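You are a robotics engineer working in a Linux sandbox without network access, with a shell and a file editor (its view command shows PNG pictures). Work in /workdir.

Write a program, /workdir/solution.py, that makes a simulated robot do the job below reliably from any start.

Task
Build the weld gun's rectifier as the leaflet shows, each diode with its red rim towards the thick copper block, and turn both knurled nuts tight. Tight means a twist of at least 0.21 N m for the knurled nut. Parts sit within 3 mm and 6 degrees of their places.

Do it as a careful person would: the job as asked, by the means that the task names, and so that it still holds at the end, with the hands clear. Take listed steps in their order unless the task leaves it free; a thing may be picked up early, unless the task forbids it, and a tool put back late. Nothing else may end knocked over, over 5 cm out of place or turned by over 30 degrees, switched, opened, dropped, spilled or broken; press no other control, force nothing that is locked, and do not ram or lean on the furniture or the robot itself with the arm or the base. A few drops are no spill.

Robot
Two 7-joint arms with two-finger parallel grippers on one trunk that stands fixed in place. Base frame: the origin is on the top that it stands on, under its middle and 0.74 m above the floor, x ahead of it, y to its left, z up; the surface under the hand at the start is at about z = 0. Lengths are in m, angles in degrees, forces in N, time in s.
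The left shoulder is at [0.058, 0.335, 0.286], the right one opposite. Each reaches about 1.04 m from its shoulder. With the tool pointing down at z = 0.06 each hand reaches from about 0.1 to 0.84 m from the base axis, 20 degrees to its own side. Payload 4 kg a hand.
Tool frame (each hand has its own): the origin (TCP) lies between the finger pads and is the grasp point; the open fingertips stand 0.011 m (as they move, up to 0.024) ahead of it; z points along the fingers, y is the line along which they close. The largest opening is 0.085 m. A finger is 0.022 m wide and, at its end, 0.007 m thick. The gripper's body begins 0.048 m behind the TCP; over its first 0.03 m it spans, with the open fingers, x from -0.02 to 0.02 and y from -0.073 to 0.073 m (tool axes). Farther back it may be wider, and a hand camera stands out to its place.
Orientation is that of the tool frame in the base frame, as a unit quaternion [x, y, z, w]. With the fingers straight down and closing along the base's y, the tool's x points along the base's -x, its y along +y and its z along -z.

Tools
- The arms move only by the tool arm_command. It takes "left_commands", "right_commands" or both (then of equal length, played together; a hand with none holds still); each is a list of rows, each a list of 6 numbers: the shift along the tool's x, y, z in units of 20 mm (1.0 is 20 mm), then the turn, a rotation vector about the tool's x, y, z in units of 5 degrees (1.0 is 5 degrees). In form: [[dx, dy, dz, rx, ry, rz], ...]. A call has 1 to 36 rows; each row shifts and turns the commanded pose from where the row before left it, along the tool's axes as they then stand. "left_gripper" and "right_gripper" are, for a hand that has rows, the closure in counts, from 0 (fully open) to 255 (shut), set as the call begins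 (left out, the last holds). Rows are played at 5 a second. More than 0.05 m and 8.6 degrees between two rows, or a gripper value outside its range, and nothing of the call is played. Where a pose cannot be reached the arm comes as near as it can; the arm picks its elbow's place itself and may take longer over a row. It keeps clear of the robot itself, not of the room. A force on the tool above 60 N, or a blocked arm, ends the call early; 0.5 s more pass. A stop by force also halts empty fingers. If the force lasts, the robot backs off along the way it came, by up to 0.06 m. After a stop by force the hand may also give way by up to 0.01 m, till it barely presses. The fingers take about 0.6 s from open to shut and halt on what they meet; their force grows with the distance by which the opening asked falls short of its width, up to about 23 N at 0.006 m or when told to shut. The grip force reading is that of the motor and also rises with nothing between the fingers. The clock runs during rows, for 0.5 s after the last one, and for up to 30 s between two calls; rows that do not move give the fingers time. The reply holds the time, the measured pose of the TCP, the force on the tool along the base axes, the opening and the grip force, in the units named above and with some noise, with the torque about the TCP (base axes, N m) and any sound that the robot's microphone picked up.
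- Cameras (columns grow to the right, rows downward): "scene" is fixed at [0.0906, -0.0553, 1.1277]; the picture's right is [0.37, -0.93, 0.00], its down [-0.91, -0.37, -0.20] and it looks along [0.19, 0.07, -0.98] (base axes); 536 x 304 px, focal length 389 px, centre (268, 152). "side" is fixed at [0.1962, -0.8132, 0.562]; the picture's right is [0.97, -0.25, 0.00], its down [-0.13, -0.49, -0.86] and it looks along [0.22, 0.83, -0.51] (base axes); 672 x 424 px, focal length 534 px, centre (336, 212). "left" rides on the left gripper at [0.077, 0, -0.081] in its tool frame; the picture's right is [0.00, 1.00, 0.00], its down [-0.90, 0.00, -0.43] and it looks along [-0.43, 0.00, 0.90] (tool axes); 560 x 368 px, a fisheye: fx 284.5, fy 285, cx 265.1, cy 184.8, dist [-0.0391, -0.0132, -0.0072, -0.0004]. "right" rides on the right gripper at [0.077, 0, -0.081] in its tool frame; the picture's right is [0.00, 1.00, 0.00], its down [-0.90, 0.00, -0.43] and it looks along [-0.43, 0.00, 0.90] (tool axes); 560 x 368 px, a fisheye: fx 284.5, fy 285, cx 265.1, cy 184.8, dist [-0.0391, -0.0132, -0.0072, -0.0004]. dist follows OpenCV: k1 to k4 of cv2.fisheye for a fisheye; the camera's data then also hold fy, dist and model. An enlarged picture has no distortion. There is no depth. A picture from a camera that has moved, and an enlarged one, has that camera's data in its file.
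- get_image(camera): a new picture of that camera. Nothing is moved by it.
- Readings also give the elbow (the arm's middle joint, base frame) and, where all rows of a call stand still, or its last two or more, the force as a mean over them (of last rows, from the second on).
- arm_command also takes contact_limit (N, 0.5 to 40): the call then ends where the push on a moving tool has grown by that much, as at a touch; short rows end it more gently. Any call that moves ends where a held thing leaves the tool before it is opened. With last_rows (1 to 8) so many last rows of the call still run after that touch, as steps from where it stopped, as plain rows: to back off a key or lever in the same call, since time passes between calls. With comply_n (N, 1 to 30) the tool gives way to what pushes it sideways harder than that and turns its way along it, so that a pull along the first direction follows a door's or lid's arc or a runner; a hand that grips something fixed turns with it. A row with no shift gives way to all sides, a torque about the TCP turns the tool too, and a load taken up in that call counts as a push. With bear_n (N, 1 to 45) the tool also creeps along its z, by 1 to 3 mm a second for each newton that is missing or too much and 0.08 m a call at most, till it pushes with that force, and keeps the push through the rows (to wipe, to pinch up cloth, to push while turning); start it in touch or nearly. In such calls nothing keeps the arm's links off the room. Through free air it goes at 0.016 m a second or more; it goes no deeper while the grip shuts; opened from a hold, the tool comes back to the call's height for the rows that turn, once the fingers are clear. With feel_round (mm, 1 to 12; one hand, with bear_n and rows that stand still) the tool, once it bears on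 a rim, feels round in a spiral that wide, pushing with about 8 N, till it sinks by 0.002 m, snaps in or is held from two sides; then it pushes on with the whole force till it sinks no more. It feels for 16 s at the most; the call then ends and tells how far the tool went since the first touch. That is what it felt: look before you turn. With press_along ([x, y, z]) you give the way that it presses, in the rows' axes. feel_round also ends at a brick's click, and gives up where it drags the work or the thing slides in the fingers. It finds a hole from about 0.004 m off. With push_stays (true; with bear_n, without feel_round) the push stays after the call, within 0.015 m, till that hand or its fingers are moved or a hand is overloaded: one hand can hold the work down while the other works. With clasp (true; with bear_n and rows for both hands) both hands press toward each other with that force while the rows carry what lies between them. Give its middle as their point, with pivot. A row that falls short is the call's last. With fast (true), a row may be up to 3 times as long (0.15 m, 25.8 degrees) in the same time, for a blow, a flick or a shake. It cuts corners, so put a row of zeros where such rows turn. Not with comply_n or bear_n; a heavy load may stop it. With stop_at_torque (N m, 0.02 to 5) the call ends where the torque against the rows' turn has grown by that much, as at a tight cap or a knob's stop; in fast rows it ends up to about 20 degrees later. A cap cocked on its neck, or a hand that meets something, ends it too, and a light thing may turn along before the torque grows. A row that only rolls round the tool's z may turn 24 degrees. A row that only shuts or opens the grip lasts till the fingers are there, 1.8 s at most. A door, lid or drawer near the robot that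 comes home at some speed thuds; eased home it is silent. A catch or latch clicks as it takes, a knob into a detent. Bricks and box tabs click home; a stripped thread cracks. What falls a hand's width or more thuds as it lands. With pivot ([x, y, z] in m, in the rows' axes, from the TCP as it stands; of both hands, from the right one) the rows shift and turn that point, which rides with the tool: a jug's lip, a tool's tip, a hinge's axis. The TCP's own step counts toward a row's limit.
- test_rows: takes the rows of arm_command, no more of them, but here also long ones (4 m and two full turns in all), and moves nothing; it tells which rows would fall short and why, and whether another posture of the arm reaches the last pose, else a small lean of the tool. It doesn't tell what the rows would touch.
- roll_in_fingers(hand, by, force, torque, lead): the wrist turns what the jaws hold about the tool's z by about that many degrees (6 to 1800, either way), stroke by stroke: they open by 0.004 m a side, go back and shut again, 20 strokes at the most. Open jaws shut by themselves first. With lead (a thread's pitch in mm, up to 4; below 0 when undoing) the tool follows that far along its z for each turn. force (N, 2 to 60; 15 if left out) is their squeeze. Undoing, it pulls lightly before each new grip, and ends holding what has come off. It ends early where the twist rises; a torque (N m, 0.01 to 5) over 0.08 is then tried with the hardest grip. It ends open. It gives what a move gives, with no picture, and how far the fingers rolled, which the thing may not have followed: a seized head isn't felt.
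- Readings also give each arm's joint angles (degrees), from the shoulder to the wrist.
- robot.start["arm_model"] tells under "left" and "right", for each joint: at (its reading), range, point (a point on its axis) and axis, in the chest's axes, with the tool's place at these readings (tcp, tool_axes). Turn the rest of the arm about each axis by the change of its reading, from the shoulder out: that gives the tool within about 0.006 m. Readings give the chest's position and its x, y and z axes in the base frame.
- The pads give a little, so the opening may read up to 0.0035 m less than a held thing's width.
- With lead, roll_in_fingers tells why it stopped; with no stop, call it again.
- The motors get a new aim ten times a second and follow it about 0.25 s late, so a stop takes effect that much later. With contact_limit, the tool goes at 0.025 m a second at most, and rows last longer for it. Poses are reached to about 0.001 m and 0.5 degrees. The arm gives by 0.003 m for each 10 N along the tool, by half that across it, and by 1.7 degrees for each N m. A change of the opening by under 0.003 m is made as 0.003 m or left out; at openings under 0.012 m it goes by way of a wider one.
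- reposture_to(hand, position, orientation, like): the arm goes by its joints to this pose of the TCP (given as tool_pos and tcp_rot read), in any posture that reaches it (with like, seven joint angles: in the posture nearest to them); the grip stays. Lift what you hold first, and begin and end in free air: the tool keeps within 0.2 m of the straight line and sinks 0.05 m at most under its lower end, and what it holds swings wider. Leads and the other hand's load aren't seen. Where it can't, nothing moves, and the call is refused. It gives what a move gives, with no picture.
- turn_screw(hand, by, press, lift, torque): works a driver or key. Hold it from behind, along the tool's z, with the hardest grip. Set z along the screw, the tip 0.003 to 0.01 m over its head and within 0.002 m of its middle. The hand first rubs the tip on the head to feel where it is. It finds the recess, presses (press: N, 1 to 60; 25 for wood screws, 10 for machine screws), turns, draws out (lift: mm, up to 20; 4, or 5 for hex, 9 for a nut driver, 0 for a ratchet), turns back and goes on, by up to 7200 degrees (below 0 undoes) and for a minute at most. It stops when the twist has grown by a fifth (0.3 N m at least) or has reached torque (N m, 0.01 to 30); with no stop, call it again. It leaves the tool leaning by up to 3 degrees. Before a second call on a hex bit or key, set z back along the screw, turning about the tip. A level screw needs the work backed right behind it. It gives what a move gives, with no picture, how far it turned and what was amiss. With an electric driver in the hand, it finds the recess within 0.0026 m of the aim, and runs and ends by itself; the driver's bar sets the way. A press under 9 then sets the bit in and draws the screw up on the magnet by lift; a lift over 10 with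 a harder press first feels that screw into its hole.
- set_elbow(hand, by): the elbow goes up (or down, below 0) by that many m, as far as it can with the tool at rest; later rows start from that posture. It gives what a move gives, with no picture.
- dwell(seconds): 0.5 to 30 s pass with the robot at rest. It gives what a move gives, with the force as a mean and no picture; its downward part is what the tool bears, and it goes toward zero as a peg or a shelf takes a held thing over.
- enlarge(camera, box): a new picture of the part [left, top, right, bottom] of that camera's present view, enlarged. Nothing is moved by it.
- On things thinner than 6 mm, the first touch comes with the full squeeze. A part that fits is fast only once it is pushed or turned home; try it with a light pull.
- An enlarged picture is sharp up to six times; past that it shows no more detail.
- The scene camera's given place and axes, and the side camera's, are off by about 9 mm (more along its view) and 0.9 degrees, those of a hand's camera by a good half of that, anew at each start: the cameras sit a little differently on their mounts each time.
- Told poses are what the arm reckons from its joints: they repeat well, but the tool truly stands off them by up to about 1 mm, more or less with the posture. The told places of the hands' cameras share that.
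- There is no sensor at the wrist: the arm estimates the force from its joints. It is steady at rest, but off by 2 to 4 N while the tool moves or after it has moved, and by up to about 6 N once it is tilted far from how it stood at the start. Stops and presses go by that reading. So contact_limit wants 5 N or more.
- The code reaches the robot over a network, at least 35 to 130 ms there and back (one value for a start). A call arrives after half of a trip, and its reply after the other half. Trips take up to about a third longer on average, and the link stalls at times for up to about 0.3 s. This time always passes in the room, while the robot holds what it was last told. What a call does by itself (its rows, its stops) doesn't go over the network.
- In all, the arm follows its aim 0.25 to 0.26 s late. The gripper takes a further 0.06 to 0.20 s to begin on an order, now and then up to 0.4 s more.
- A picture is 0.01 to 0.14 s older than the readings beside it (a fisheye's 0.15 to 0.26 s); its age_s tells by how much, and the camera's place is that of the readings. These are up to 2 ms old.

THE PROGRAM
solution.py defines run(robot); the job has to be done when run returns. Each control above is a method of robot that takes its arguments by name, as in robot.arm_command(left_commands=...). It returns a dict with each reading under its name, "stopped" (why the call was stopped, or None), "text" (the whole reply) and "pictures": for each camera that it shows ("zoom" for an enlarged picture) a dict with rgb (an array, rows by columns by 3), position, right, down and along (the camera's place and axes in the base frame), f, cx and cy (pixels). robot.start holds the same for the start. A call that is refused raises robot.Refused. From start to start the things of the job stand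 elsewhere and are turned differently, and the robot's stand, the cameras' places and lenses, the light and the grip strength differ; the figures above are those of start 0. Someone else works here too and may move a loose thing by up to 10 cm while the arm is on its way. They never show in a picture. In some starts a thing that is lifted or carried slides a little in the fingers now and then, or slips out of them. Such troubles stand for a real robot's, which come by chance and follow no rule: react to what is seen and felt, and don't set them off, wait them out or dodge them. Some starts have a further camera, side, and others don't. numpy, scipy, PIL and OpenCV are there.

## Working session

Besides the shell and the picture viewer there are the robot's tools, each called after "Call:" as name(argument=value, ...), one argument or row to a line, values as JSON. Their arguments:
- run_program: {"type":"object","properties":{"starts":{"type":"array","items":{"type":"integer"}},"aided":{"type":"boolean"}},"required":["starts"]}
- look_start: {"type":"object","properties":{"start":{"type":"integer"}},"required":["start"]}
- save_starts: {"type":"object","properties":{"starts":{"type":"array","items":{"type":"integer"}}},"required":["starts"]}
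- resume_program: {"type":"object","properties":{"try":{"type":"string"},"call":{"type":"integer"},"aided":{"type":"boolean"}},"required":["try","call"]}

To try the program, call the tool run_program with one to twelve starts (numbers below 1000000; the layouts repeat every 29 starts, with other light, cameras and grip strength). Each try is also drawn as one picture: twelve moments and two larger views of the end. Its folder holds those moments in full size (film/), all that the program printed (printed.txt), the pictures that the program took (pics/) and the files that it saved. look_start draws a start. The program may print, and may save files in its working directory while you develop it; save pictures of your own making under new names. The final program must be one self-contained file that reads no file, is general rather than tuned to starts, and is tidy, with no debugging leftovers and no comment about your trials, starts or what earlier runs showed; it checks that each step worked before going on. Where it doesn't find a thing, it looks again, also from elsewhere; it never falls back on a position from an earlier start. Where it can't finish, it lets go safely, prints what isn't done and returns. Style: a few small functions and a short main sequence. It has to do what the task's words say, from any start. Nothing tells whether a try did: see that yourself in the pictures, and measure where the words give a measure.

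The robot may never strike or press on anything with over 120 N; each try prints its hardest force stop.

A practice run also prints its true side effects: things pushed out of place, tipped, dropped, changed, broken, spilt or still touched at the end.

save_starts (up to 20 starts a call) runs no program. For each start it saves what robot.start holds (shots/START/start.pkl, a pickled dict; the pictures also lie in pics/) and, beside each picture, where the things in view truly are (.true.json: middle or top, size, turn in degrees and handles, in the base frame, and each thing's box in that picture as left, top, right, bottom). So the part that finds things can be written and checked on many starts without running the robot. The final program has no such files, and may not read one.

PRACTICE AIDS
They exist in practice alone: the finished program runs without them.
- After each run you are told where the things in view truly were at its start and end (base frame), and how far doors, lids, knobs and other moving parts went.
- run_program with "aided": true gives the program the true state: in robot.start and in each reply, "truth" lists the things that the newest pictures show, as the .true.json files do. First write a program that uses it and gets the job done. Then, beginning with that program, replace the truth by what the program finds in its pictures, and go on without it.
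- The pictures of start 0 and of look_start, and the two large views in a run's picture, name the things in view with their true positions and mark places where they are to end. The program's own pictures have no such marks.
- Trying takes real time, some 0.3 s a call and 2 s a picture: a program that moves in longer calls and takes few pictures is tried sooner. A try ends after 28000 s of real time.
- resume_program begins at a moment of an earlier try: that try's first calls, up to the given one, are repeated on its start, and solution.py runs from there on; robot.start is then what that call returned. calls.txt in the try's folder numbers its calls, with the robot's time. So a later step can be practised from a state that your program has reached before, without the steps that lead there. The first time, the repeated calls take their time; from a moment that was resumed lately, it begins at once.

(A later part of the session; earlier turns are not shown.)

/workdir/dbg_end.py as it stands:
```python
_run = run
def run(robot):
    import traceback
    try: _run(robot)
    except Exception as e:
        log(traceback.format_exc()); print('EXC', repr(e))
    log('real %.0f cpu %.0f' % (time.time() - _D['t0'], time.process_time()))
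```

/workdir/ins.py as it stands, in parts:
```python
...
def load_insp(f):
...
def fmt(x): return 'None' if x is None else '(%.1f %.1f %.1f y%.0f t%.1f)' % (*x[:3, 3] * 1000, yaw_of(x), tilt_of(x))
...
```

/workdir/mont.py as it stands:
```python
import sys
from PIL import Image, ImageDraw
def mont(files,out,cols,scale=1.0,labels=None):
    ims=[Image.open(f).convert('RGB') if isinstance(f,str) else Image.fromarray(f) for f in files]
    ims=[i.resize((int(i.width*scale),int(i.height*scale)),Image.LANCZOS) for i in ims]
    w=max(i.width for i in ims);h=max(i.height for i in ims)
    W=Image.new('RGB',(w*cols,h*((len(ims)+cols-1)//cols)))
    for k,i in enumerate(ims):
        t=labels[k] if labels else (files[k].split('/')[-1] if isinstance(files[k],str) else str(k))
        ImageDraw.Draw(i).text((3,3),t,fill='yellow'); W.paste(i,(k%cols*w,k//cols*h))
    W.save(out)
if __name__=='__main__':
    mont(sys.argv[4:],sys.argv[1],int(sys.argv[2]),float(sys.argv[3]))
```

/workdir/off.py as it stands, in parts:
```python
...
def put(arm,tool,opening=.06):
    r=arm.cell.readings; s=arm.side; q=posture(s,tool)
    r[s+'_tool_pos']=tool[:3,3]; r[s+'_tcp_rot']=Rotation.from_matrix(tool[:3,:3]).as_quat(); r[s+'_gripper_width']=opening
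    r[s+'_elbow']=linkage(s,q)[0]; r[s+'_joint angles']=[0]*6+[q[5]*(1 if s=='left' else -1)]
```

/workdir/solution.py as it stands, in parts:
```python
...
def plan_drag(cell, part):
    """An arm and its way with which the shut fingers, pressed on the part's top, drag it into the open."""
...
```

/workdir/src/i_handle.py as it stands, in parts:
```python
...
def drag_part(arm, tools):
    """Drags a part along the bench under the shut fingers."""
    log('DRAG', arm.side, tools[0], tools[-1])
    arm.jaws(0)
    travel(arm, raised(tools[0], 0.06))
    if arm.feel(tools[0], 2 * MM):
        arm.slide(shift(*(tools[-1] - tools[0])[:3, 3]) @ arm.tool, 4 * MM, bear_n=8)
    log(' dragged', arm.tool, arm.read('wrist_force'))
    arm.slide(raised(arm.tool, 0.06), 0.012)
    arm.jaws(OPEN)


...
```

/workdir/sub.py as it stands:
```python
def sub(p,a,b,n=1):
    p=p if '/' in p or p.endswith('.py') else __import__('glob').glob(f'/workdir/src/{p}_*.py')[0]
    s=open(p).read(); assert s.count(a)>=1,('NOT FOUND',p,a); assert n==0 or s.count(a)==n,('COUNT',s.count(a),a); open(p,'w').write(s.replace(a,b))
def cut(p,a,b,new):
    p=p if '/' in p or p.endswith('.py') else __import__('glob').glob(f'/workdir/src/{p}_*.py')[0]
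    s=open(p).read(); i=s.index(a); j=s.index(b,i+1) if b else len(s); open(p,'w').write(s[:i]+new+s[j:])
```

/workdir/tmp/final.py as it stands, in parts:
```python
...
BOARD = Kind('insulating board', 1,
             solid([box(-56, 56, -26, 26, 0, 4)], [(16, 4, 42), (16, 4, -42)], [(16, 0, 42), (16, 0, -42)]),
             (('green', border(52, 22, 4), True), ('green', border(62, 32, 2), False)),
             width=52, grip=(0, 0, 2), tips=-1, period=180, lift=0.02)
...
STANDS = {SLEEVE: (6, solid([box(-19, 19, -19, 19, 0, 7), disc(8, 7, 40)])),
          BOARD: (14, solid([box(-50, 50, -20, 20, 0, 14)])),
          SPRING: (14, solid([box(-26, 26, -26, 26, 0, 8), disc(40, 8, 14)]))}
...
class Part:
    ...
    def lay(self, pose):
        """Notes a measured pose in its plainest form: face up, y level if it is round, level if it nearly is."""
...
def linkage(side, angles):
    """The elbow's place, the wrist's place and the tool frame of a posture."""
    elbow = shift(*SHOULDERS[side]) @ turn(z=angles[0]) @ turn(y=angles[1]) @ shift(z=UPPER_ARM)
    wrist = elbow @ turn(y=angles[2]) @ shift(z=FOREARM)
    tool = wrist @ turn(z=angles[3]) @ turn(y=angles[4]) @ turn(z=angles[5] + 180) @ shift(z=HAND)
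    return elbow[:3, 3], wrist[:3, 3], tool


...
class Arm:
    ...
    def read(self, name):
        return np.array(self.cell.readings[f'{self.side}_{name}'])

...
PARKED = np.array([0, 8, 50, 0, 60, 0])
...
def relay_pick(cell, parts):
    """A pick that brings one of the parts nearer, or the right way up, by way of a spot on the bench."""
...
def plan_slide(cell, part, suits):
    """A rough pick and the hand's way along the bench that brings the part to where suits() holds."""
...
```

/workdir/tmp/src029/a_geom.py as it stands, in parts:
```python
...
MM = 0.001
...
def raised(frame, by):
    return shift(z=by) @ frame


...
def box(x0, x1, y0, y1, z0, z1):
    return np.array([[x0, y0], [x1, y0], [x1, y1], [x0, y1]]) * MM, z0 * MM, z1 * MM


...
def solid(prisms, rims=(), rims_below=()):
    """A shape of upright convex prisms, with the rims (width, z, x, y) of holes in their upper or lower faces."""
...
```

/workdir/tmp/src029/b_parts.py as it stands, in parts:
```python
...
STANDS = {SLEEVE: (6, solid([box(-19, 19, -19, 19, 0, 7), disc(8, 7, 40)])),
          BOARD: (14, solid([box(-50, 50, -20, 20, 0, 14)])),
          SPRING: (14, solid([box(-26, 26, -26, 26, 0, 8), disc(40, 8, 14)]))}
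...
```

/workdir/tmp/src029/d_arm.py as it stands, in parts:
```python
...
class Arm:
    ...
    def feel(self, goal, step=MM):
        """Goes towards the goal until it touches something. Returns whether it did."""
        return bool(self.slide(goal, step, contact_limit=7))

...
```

View /workdir/tmp/m.png

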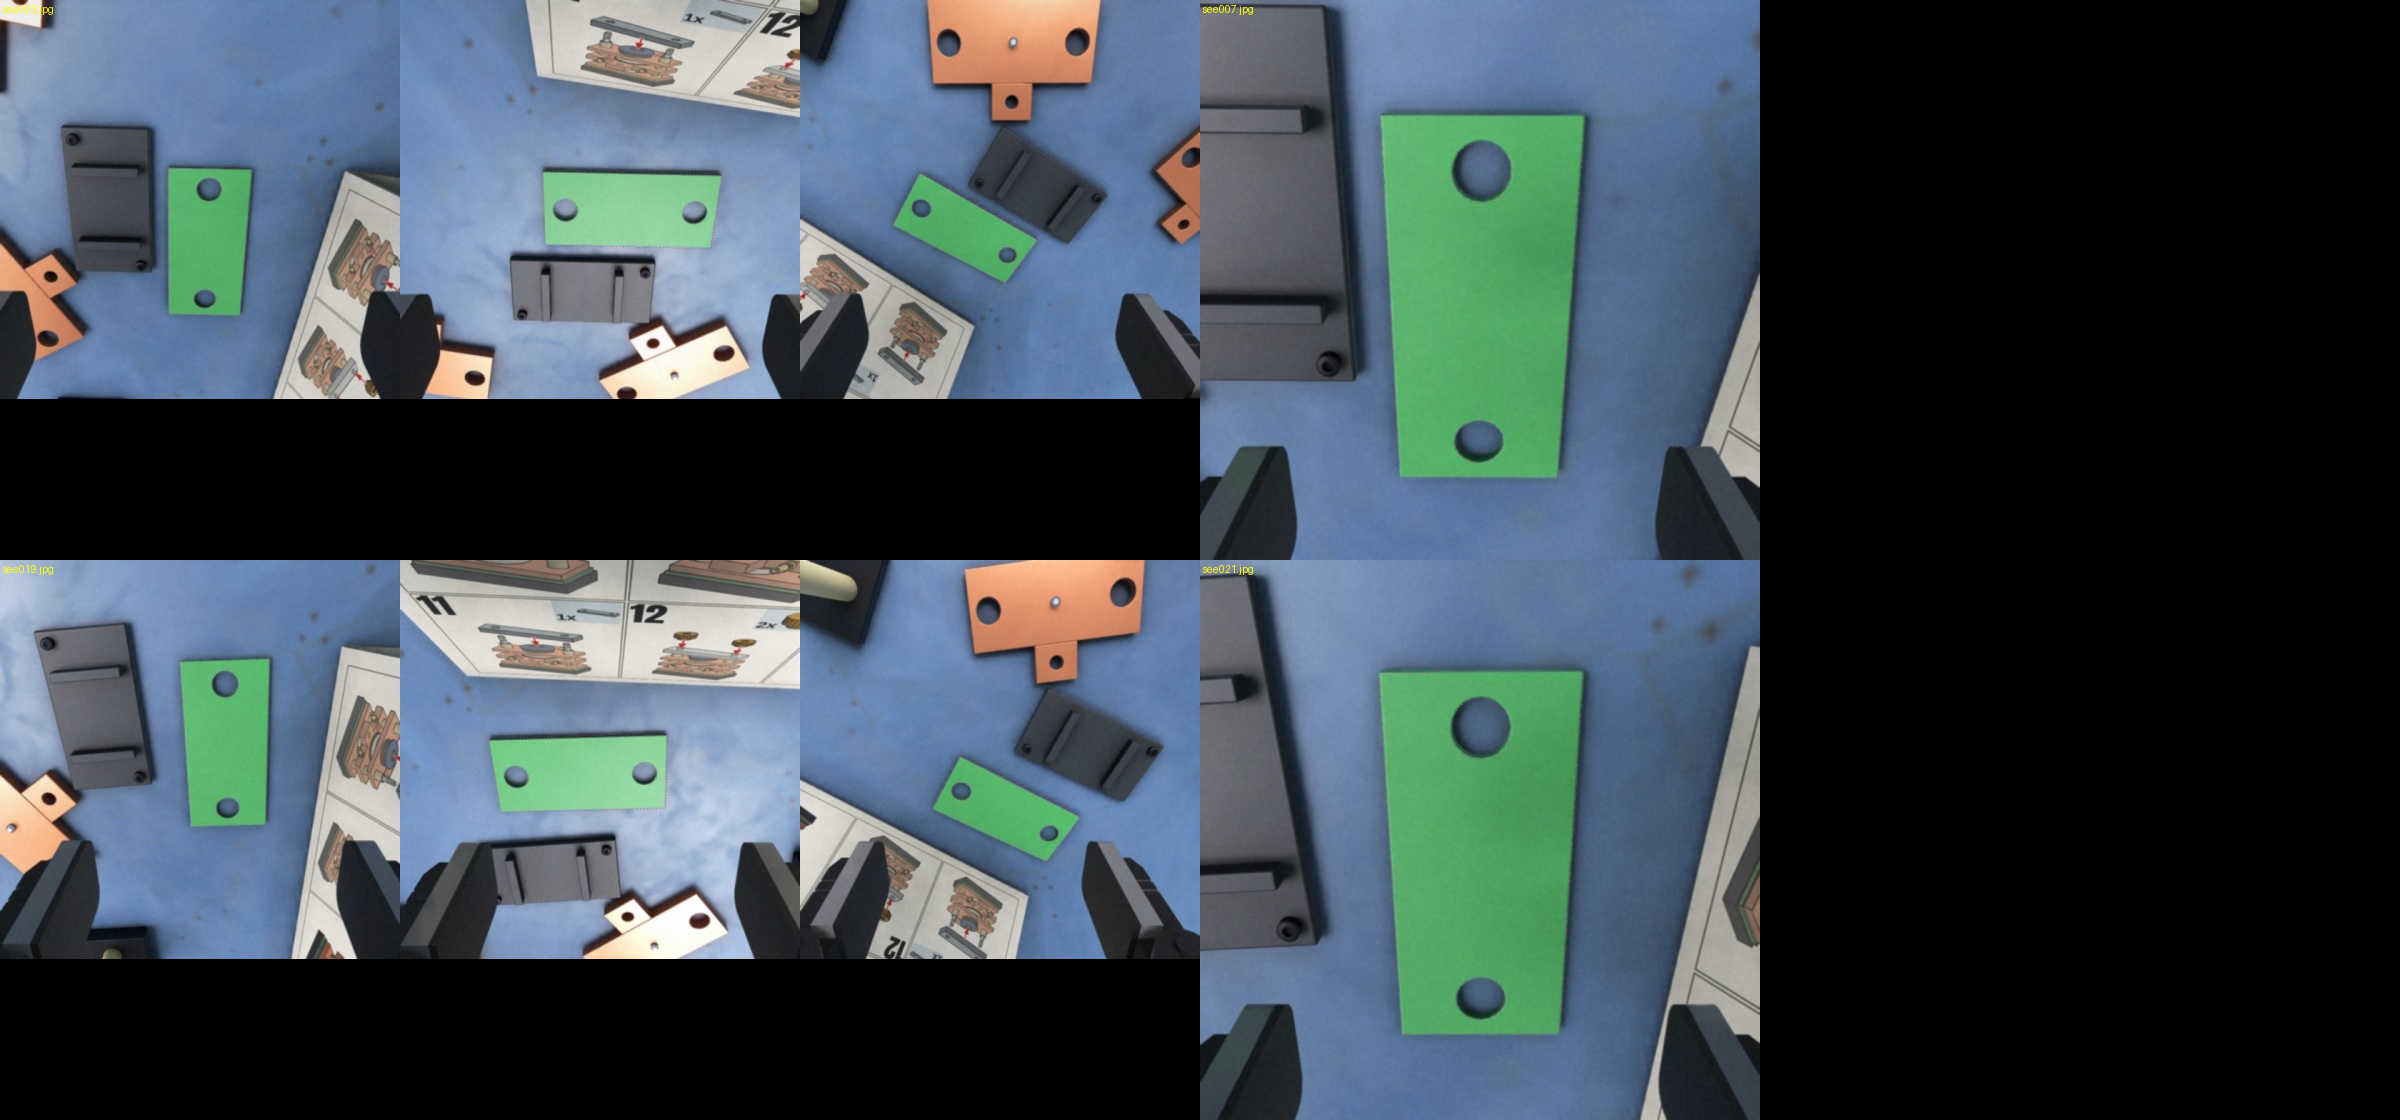

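```bash
cd /workdir && python3 - <<'E'
from sub import *
sub('b',"solid([box(-50, 50, -20, 20, 0, 14)])","solid([box(-54, 54, -28, 28, 0, 6), box(-34, 34, -20, 20, 6, 14)])")
E
cat off.py | head -40; cat build.sh; ./build.sh dbg.py dbg_end.py
(python3 t4.py 0 1 2 3 4 5 6 7 8 9 10 11 12 13 14 > tmp/t4a.txt 2>&1 &) ; (python3 t4.py 15 16 17 18 19 20 21 22 23 24 25 26 27 28 > tmp/t4b.txt 2>&1 &) ; sleep 560; cat tmp/t4a.txt tmp/t4b.txt
```

```text
# offline cell built from the true layout
import glob
for f in sorted(glob.glob('/workdir/src/[a-z]_*.py')): exec(compile(open(f).read(),f,'exec'))
from lib0 import truth, start
np.set_printoptions(precision=3,suppress=True,linewidth=200)
def log(*a,**k): pass
NAME={'tie plate':BASE,'insulating sleeve':SLEEVE,'insulating board':BOARD,'thin copper plate':PLATE,'welding diode':DIODE,'thick copper block':BLOCK,'thrust puck':PUCK,'disc spring':SPRING,'steel yoke':YOKE,'knurled nut':NUT}
class R: pass
def all_truth(s):
    T=truth(s)
    if s+29<=48:
        for t in truth(s+29):
            if not any(t['name']==o['name'] and np.linalg.norm(np.subtract(t['centre'],o['centre']))<.01 for o in T): T.append(t)
    return T
def make_cell(s):
    r=R(); r.start=start(s); cell=Cell(r); T=all_truth(s)
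    t=[t for t in T if t['name']=='leaflet'][0]; pose=flat(*t['centre'][:2],t['yaw']+90)@shift(-.097)
    cell.fixed+=[(LEAFLET,pose@LEAFLET_UPRIGHT),(WALL,flat(*moved(pose,[.1,0,0])[:2],90*round(yaw_of(pose)/90)))]
    for t in T:
        k=NAME.get(t['name'])
        if k:
            h,st=STANDS.get(k,(0,None)); p=flat(*t['centre'][:2],t['yaw']+180*(k is BLOCK),h*MM)@shift(*-k.shape.middle[:2])
            cell.parts.append(Part(k,p))
            if st: cell.stands.append((st,raised(p,-h*MM)))
    return cell
def put(arm,tool,opening=.06):
    r=arm.cell.readings; s=arm.side; q=posture(s,tool)
    r[s+'_tool_pos']=tool[:3,3]; r[s+'_tcp_rot']=Rotation.from_matrix(tool[:3,:3]).as_quat(); r[s+'_gripper_width']=opening
    r[s+'_elbow']=linkage(s,q)[0]; r[s+'_joint angles']=[0]*6+[q[5]*(1 if s=='left' else -1)]
#!/bin/bash
# usage: build.sh [extra files]  -> solution.py
cd /workdir; cat src/[a-z]_*.py "$@" > solution.py; python3 -c "import ast;ast.parse(open('/workdir/solution.py').read())" && wc -l solution.py
2084 solution.py
0 r r r r r r HIGH-aside *r-47!1/65(0.32,0.00) r l l r r r l 25s
1 r r r r r [slide block r30!3 g47 y0 d0.04 t0] r *r-47/65(0.32,0.12) l *r20/0(0.36,0.08) l l r r r l 32s
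2 r r r r r l *l-47/65(0.48,-0.20) l l r r r r l 27s
3 r r r l r l *l-47/65(0.52,0.24) l r10 l r l-10 r r 29s
4 r r r r!2 r r *r-47/65(0.48,-0.20) r *l-30/0(0.40,0.08) l l l r r r 29s
5 r r r r r r *l-47/65(0.32,-0.12) r l l r r l l 30s
6 r-10 r l *r/0(0.40,0.08) l l r HIGH-aside *r-47/65(0.44,-0.16) r *r10/0(0.40,0.08) r HIGH-place l r r r HIGH-place l 34s
7 r r r r r r *r-47/65(0.60,0.04) r l *r20/0(0.40,0.00) r l10 *r47/0(0.56,0.04) r r *r30/0(0.40,0.00) l 44s
8 r r-10 l l l l HIGH-aside *l-47/65(0.20,-0.08) l [slide plate r!4 g30 y0 d0.04 t0] r r r r l *r-10!4/0(0.28,0.04) l 33s
9 [slide plate l g42 y90 d0.04 t25] l-10 l-10 l l l *r-20/0(0.40,0.00) l HIGH-aside *l-47/65(0.32,0.00) l *r/0(0.40,0.00) l l l r-10 HIGH-place l r HIGH-place 35s
10 r r r r r *l20/0(0.40,0.00) r *r-47/65(0.40,0.00) r r r l10 r *r10/0(0.40,0.00) r *l30/0(0.40,0.00) l 31s
11 l r r r r r!4 *r-47!3/65(0.56,-0.20) r r l l l l r 25s
12 r r r r10 r r HIGH-aside *r-47/65(0.32,-0.04) r r10!2 r r l l l 31s
13 [slide plate l g42 y90 d0.04 t0] l l l l l l *l-47/65(0.40,0.00) l l l l l *r/0(0.40,0.00) l *l10/0(0.40,0.00) l 34s
14 l l10 *r20/0(0.40,0.00) r l l r *r-47/65(0.40,0.00) r [slide plate l55 g-30 y15 d0.04 t24] *l47/0(0.40,0.00) r r r r r r 34s
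{'t': (np.float64(0.46), np.float64(5.79)), 'rows': (np.float64(23.88), np.int64(61)), 'high': (np.float64(12.68), np.int64(41)), 'over': (np.float64(1.71), np.int64(28))}
15 l r r l l r *r-47/65(0.44,0.00) r r-10 r!4 r l l l 28s
16 r r r r r r HIGH-aside *r-47/65(0.32,0.00) r *l/0(0.32,0.24) r r r r r *l/0(0.40,0.00) r 32s
17 l l l r r l *l-47/65(0.40,-0.28) l [slide plate l!3 g30 y0 d0.04 t0] l l l l10 r l 29s
18 r r r r r l *l-47/65(0.28,-0.16) l *r20/0(0.28,0.00) l l r l l l 29s
19 r r r l r r HIGH-aside *r-47/65(0.56,-0.24) r l *l-20!2/0(0.32,-0.12) r r r-10 r r 32s
20 r r l r r r HIGH-aside *l-47/65(0.32,-0.12) l *l-20!1/0(0.28,0.04) l l l l l l 33s
21 r r r r r r *r-47/65(0.40,0.00) r l-10 l HIGH-place r r r *l-10/0(0.40,0.00) r 30s
22 r r r r r r HIGH-aside *r-47/65(0.40,0.00) r r r l10 [slide yoke r45 g47 y-15 d0.04 t-25] HIGH-aside *r-47/0(0.40,0.00) r r *r30/0(0.40,0.00) r 31s
23 r r r l l l *l-47/65(0.40,0.04) l *r-20!4/0(0.32,-0.04) r r!4 r l r r 30s
24 r r r r l l HIGH-aside *l-47/65(0.40,0.08) l r r r l-10 HIGH-place l l 32s
25 [slide plate l g42 y90 d0.04 t0] r-10 l-10 l l l l-10 *l-47/65(0.44,0.12) l [slide plate r30 g30 y0 d0.04 t0] *r/0(0.32,0.20) l l l l l l 34s
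26 r r l l l l *l-47/65(0.32,-0.12) l l-10!2 r r r!2 l l 27s
27 [slide plate r g42 y90 d0.07 t0] r r r r r r *r-47/65(0.56,0.00) r r r l10 *r55/0(0.52,0.00) r *l20/0(0.40,0.00) r *r30/0(0.40,0.00) r 41s
28 [slide plate r g42 y90 d0.04 t0] r r r r r *r30/0(0.32,-0.08) r *r-47/65(0.56,-0.04) r r r *l10/0(0.40,0.00) r [slide yoke l45!4 g0 y30 d0.04 t25] *l47/0(0.48,0.00) r r r 36s
{'t': (np.float64(0.45), np.float64(5.18)), 'rows': (np.float64(24.58), np.int64(55)), 'high': (np.float64(13.58), np.int64(54)), 'over': (np.float64(1.33), np.int64(15))}
```

```bash
cd /workdir && cat src/c_vision.py; cat final.py
```

```text
# ---------------------------------------------------------------- pictures: colours

class Picture:
    """A picture with its camera's frame, corrected by the mount's measured error."""

    def __init__(self, data, mount=np.eye(4), bench=None):
        self.told = shift(*data['position'])
        axes = np.c_[data['right'], data['down'], data['along']]
        self.told[:3, :3] = Rotation.from_matrix(axes).as_matrix()
        self.frame = self.told @ mount
        self.focal = np.array([data['f'], data.get('fy', data['f'])])
        self.centre = np.array([data['cx'], data['cy']]) - 0.5
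        self.fisheye = data.get('dist')
        self.bench = bench
        self.smooth = cv2.GaussianBlur(data['rgb'].astype(np.float32), (0, 0), 0.9)
        self.open = np.ones(self.smooth.shape[:2], np.uint8)
        self.screens = []

    def project(self, points, frame=None):
        p = moved(inverse(self.frame if frame is None else frame), points)
        if self.fisheye is None:
            return p[..., :2] / np.maximum(p[..., 2:], 1e-3) * self.focal + self.centre
        radius = np.linalg.norm(p[..., :2], axis=-1, keepdims=True) + 1e-12
        angle = np.arctan2(radius, p[..., 2:]).clip(max=1.3)
        bent = angle * np.polyval([*self.fisheye[::-1], 1], angle ** 2)
        return p[..., :2] / radius * bent * self.focal + self.centre

    def scale(self, pose):
        """Pixels to the metre at the distance of a pose."""
        return self.focal[0] / np.linalg.norm(self.frame[:3, 3] - pose[:3, 3])

    def holds(self, pixels, border=4):
        return ((pixels > border) & (pixels < np.array(self.open.shape[::-1]) - 1 - border)).all(-1)

    def covered_by(self, shapes):
        """The pixels that these shapes cover."""
        covered = np.zeros_like(self.open)
        for shape, frame in shapes:
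            for hull in shape.hulls:
                corners = moved(frame, np.linspace(*np.split(hull, 2), 4).reshape(-1, 3))
                corners = corners[moved(inverse(self.frame), corners)[:, 2] > 0.03]
                if len(corners) > 2:
                    cv2.fillConvexPoly(covered, cv2.convexHull(self.project(corners).astype(np.int32)), 1)
        return covered

    def blank(self, shapes):
        """Leaves what these shapes cover out of the search for colours."""
        self.open &= 1 - self.covered_by(shapes)
        return self

    def colours(self, points):
        """The colours at a table of points, and which of them are in view."""
        pixels = self.project(points).astype(np.float32)
        return sample(self.smooth, pixels), cv2.remap(self.open, pixels, None, cv2.INTER_NEAREST) > 0

    def likeness(self, colour, points):
        rgb, in_view = self.colours(points)
        return alikeness(tones(rgb) - self.bench, colour) * in_view, in_view


def sample(image, pixels):
    return cv2.remap(image, pixels.astype(np.float32), None, cv2.INTER_LINEAR, borderMode=cv2.BORDER_REPLICATE)


def tones(rgb):
    """Brightness, redness and blueness."""
    red, green, blue = np.moveaxis(np.log(rgb + 8), -1, 0)
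    return np.stack([(red + green + blue) / 3, red - green, blue - green], -1)


def alikeness(tone, colour):
    soft = np.array([0.16, 0.08, 0.08])
    within = [np.minimum(tone - ends[::2], ends[1::2] - tone) / soft + 0.8 for ends in COLOURS[colour]]
    return np.min(within, axis=-1).max(0).clip(0, 1)


def bench_tone(picture):
    """The colour of the bench where it shines least; it is mostly bare just ahead of the shoulders."""
    rgb, in_view = picture.colours(dots(range(150, 500, 10), range(-300, 301, 10), [0])[None])
    tone = tones(rgb[in_view])
    tone = tone[np.argsort(tone @ [0, 1, -1])]
    return np.median(tone[len(tone) // 20:len(tone) // 3], axis=0)


def resemblance(pictures, marks, pose, offsets=np.zeros((1, 3))):
    """How well the colours fit the marks, from 0 to 1, for each offset of the pose."""
    score = np.ones(len(offsets))
    for colour, points, has in marks:
        alike, seen = np.sum([p.likeness(colour, moved(pose, points) + offsets[:, None]) for p in pictures], axis=0)
        share = (alike / seen.clip(1)).sum(1) / (seen > 0).sum(1).clip(0.7 * len(points))
        score *= share if has else 1 - share
    return score


def scan(pictures, marks, pose, span, turns, steps=15):
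    """Slides and turns the marks in their own plane to where their colours fit best."""
    offsets = np.mgrid[-span:span:steps * 1j, -span:span:steps * 1j].reshape(2, -1).T @ pose[:3, :2].T
    scores = np.array([resemblance(pictures, marks, pose @ turn(z=angle), offsets) for angle in turns])
    near_best = scores >= 0.95 * scores.max()
    i = (scores * near_best).sum(1).argmax()
    return shift(*offsets[near_best[i]].mean(0)) @ pose @ turn(z=turns[i]), scores.max()


# ---------------------------------------------------------------- pictures: edges

def hidden(picture, points, screens):
    """Which of the points lie behind one of the screens."""
    eye, covered = picture.frame[:3, 3], np.zeros(len(points), bool)
    points = points + unit(eye - points) * 1.5 * MM
    for shape, frame in screens:
        back = inverse(frame)
        covered |= shape.hides(moved(back, points), moved(back, eye), 0.5 * MM)
    return covered


def visible_edges(picture, shape, pose, screens, outline_only=False):
    """The shape's edge points that the picture should show, with their pixels and the normals there."""
    eye = moved(inverse(pose), picture.frame[:3, 3])
    ray = unit(eye - shape.points)
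    a, b = (shape.face_a * ray).sum(1), (shape.face_b * ray).sum(1)
    keep = ((a > 0) != (b > 0)) & (((shape.face_a * shape.face_b).sum(1) > -0.9) | (a > 0))
    if not outline_only:
        keep |= shape.sharp & (np.minimum(a, b) > 0.2)
    points, tangents = shape.points[keep], shape.tangents[keep]
    world = moved(pose, points)
    pixels = picture.project(world)
    along = unit(picture.project(moved(pose, points + tangents * 0.2 * MM)) - pixels)
    keep = (~shape.hides(points + ray[keep] * 0.5 * MM, eye, -0.1 * MM) & ~hidden(picture, world, screens)
            & picture.holds(pixels))
    return points[keep], pixels[keep], np.c_[-along[:, 1], along[:, 0]][keep]


def nearest_edges(picture, pixels, normals, reach):
    """For each pixel, the offset along its normal to the colour step that fits best, and that step's size."""
    steps = np.arange(-int(reach) - 3, int(reach) + 4)
    profile = sample(picture.smooth, pixels[:, None] + normals[:, None] * steps[:, None])
    slope = np.linalg.norm(profile[:, 2:] - profile[:, :-2], axis=2)
    before, here, after = slope[:, :-2], slope[:, 1:-1], slope[:, 2:]
    merit = np.sqrt(here) * ((here >= before) & (here >= after)) * np.exp(-(steps[2:-2] / reach) ** 2)
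    rows, best = np.arange(len(pixels)), merit.argmax(1)
    before, here, after = before[rows, best], here[rows, best], after[rows, best]
    fraction = (0.5 * (before - after) / np.minimum(before - 2 * here + after, -1e-6)).clip(-1, 1)
    return steps[2:-2][best] + fraction, here * (merit.max(1) > 0)


def edge_misses(picture, shape, start, change, reach):
    """For each visible edge point: how it moves with the pose, how far off it is, and how clear its edge is."""
    pose = start @ twist(change)
    points, pixels, normals = visible_edges(picture, shape, pose, picture.screens, reach > 1.2 * MM)
    if not len(points):
        return np.zeros((0, 9))
    scale = picture.scale(pose)
    offsets, sizes = nearest_edges(picture, pixels, normals, max(2.0, reach * scale))
    slopes = [((picture.project(moved(start @ twist(change + n), points)) - pixels) * normals).sum(1) / n.max()
              for n in np.diag([0.1 * MM] * 3 + [0.1] * 3)]
    return np.c_[np.array(slopes).T / scale, offsets / scale, np.clip((sizes - 3) / 16, 0, 1),
                 np.full(len(points), 0.3 * MM + 0.4 / scale)]


def refine(pictures, shape, pose, slack, searches=(2.5, 1.5, 1.0, 0.6, 0.4, 0.4)):
    """Fits the shape's edges to the pictures; slack (mm, degrees) is how far the pose may be off along its axes.
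    Returns the pose and the share of the edges that the pictures bear out."""
    change, slack = np.zeros(6), np.array(slack) * [MM, MM, MM, 1, 1, 1] + 1e-9
    for reach in np.array(searches) * MM:
        table = np.vstack([edge_misses(picture, shape, pose, change, reach) for picture in pictures])
        if len(table) < 12:
            return pose, 0.0
        rows, (misses, trust, allowed) = table[:, :6] * slack, table[:, 6:].T
        left, noise = misses, max(0.12 * MM, reach / 4)
        for _ in range(6):
            w = trust / (1 + (left / noise) ** 2) ** 2 / (3 * noise) ** 2
            step = np.linalg.solve(rows.T @ (rows * w[:, None]) + np.eye(6), rows.T @ (w * misses) - change / slack)
            left = misses - rows @ step
        change = change + step * slack
    return pose @ twist(change), np.mean((np.abs(left) < allowed) & (trust > 0.15))


def clearest(picture, shape, point, span):
    """The place level with the point at which the shape's outline lies on the clearest colour steps."""
    outline, _, normals = visible_edges(picture, shape, shift(*point), [], outline_only=True)
    places = point + np.mgrid[-span:span:41j, -span:span:41j, 0:1].reshape(3, -1).T
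    if not len(outline):
        return point
    pixels = picture.project(outline + places[:, None])
    steps = sample(picture.smooth, pixels + 1.5 * normals) - sample(picture.smooth, pixels - 1.5 * normals)
    return places[np.sqrt(np.linalg.norm(steps, axis=-1)).mean(1).argmax()]


def looks_right(pictures, kind, pose, either_face=True):
    """Whether the pictures show this very kind of part, and the face that it would turn to them in that pose."""
    on_bench = moved(pose, kind.shape.middle)[2] < 18 * MM
    for colour, points, has in kind.faces * either_face + kind.signs * bool(on_bench):
        points, votes = moved(pose, points), []
        for picture in pictures:
            rgb, in_view = picture.colours(points[None])
            tone = tones(rgb[in_view & ~hidden(picture, points, [(kind.shape, pose), *picture.screens])])
            if len(tone) > 0.7 * len(points):
                votes += list(alikeness(tone - (tone.mean(0) if colour == 'plain' else picture.bench), colour))
        if votes and (np.mean(votes) > (0.25 if colour == 'brass' else 0.5)) != has:
            return False
    return True
import glob,re,ast,sys
s=''.join(open(f).read() for f in sorted(glob.glob('/workdir/src/[a-z]_*.py')))
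s=re.sub(r'(?m)^ *log\(.*\)\n','',s)
s=s.rstrip('\n')+'\n'
s=re.sub(r'\n{4,}','\n\n\n',s)
ast.parse(s); assert 'log(' not in s.replace('np.log(','')
for i,l in enumerate(s.split('\n')):
    if len(l)>120: print('LONG',i+1,len(l),l.strip()[:100])
open(sys.argv[1] if len(sys.argv)>1 else '/workdir/solution.py','w').write(s); print(s.count('\n'),'lines')
```

```bash
cd /workdir && python3 final.py && (python3 -m pyflakes solution.py 2>&1 | head); python3 - <<'E'
import ast,re
s=open('/workdir/solution.py').read()
t=ast.parse(s)
names=set()
for n in ast.walk(t):
    if isinstance(n,(ast.FunctionDef,ast.ClassDef)): names.add(n.name)
for n in t.body:
    if isinstance(n,ast.Assign):
        for x in ast.walk(n.targets[0]):
            if isinstance(x,ast.Name): names.add(x.id)
    if isinstance(n,(ast.Import,ast.ImportFrom)):
        for a in n.names: names.add(a.asname or a.name)
for n in sorted(names):
    if len(re.findall(r'\b%s\b'%n,s))<2: print('unused',n)
# unused locals / args
for f in ast.walk(t):
    if isinstance(f,ast.FunctionDef):
        st={x.id for x in ast.walk(f) if isinstance(x,ast.Name) and isinstance(x.ctx,ast.Store)}|{a.arg for a in f.args.args}
        ld={x.id for x in ast.walk(f) if isinstance(x,ast.Name) and isinstance(x.ctx,ast.Load)}
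        u=st-ld-{'_','self'}
        if u: print(f.name,u)
print(sorted([(f.end_lineno-f.lineno+1,f.name) for f in ast.walk(t) if isinstance(f,ast.FunctionDef)])[-6:])
print([l for l in s.split('\n') if 'open(' in l or 'print(' in l or 'truth' in l or 'pickle' in l])
E
rm -rf tmp/src031; cp -r src tmp/src031; cp solution.py tmp/final031.py
```

```text
2009 lines
python3.13: No module named pyflakes
unused run
[(17, 'advance'), (17, 'fit_mount'), (17, 'seat'), (18, 'line_up'), (21, 'search'), (24, 'examine')]
['        print(f\'Not done: {", ".join([*left, "tightening both nuts"])}; {trouble}.\')']
```

```bash
cd /workdir && python3 - <<'E'
from sub import *
sub('i',"if arm.feel(tools[0], 2 * MM):","if arm.feel(raised(tools[0], -5 * MM), 2 * MM):")
E
cat tmp/d1.py; cat ins.py
```

```text
exec(open('/workdir/ins.py').read())
c,pics,kind,pt,pose=load_insp('runs/029_start153/insp066.pkl'); p=Part(kind,pose,fallen=True); p.lay(pose); c.parts.append(p)
for a in c.arms: put(a,linkage(a.side,PARKED)[2])
t=time.time(); print(plan_slide(c,p,lambda:True),time.time()-t); a,tools=plan_drag(c,p); print(a.side,fmt(tools[0]),fmt(tools[-1]),time.time()-t)
exec(open('/workdir/off.py').read())
import pickle,re,time,sys
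from mont import mont
ALLK={k.name:k for k in (*KINDS,TURNED_DIODE)}
def load_insp(f):
    d=pickle.load(open(f,'rb')); un=lambda L:[(Shape(*s),fr) for s,fr in L]
    pics=[]
    for v in d['pics']:
        p=Picture.__new__(Picture); vars(p).update(v); p.smooth=p.smooth.astype(np.float32); p.screens=un(p.screens); pics.append(p)
    r=R(); r.start=start(0); c=Cell(r); c.fixed=un(d['fixed'])
    c.parts=[Part(ALLK[n],pose,None if i is None else STEPS[i]) for n,pose,i in d['parts']]
    c.stands=un(d.get('stands',[]))
    return c,pics,ALLK[d['kind']],d['point'],d['pose']
def fmt(x): return 'None' if x is None else '(%.1f %.1f %.1f y%.0f t%.1f)' % (*x[:3, 3] * 1000, yaw_of(x), tilt_of(x))
def overlay(pics,shape,pose,out,h=500,crop=None):
    ims=[]
    for p in pics:
        im=p.smooth.clip(0,255).astype(np.uint8).copy(); k=1
        if crop:
            c=p.project(moved(pose,shape.middle)); r=int(crop*p.scale(pose)); k=h/(2*r)
            M=np.array([[k,0,-(c[0]-r)*k],[0,k,-(c[1]-r)*k]]); im=cv2.warpAffine(im,M,(h,h),flags=cv2.INTER_CUBIC); f=lambda u:u*k+M[:,2]
        else:
            k=h/im.shape[0]; im=cv2.resize(im,(int(im.shape[1]*k),h)); f=lambda u:(u+.5)*k-.5
        if pose is not None:
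            for u in visible_edges(p,shape,pose,p.screens)[1]: cv2.circle(im,tuple(int(x+.5) for x in f(u)),1,(255,0,255),-1)
        ims.append(im)
    cv2.imwrite(out,np.hstack(ims)[...,::-1])
```

```bash
cd /workdir && cat > tmp/d1.py <<'E'
exec(open('/workdir/ins.py').read())
c,pics,kind,pt,pose=load_insp('runs/029_start153/insp066.pkl'); p=Part(kind,pose,fallen=True); p.lay(pose); c.parts.append(p)
c.stands=[(STANDS[BOARD][1],f) if abs(s.height-.014)<1e-6 and len(s.hulls)==1 else (s,f) for s,f in c.stands]
for a in c.arms: put(a,linkage(a.side,PARKED)[2])
t=time.time(); print(bool(relay_pick(c,[p])), bool(plan_slide(c,p,lambda:relay_pick(c,[p]))),time.time()-t); a,tools=plan_drag(c,p); print(a.side,fmt(tools[0]),fmt(tools[-1]),time.time()-t)
E
python3 tmp/d1.py; python3 final.py;  rm -rf tmp/src031; cp -r src tmp/src031; cp solution.py tmp/final031.py
```

```text
False False 1.4179017543792725
left (416.9 331.2 34.7 y0 t180.0) (451.5 311.2 34.7 y0 t180.0) 1.6865170001983643
2009 lines
```

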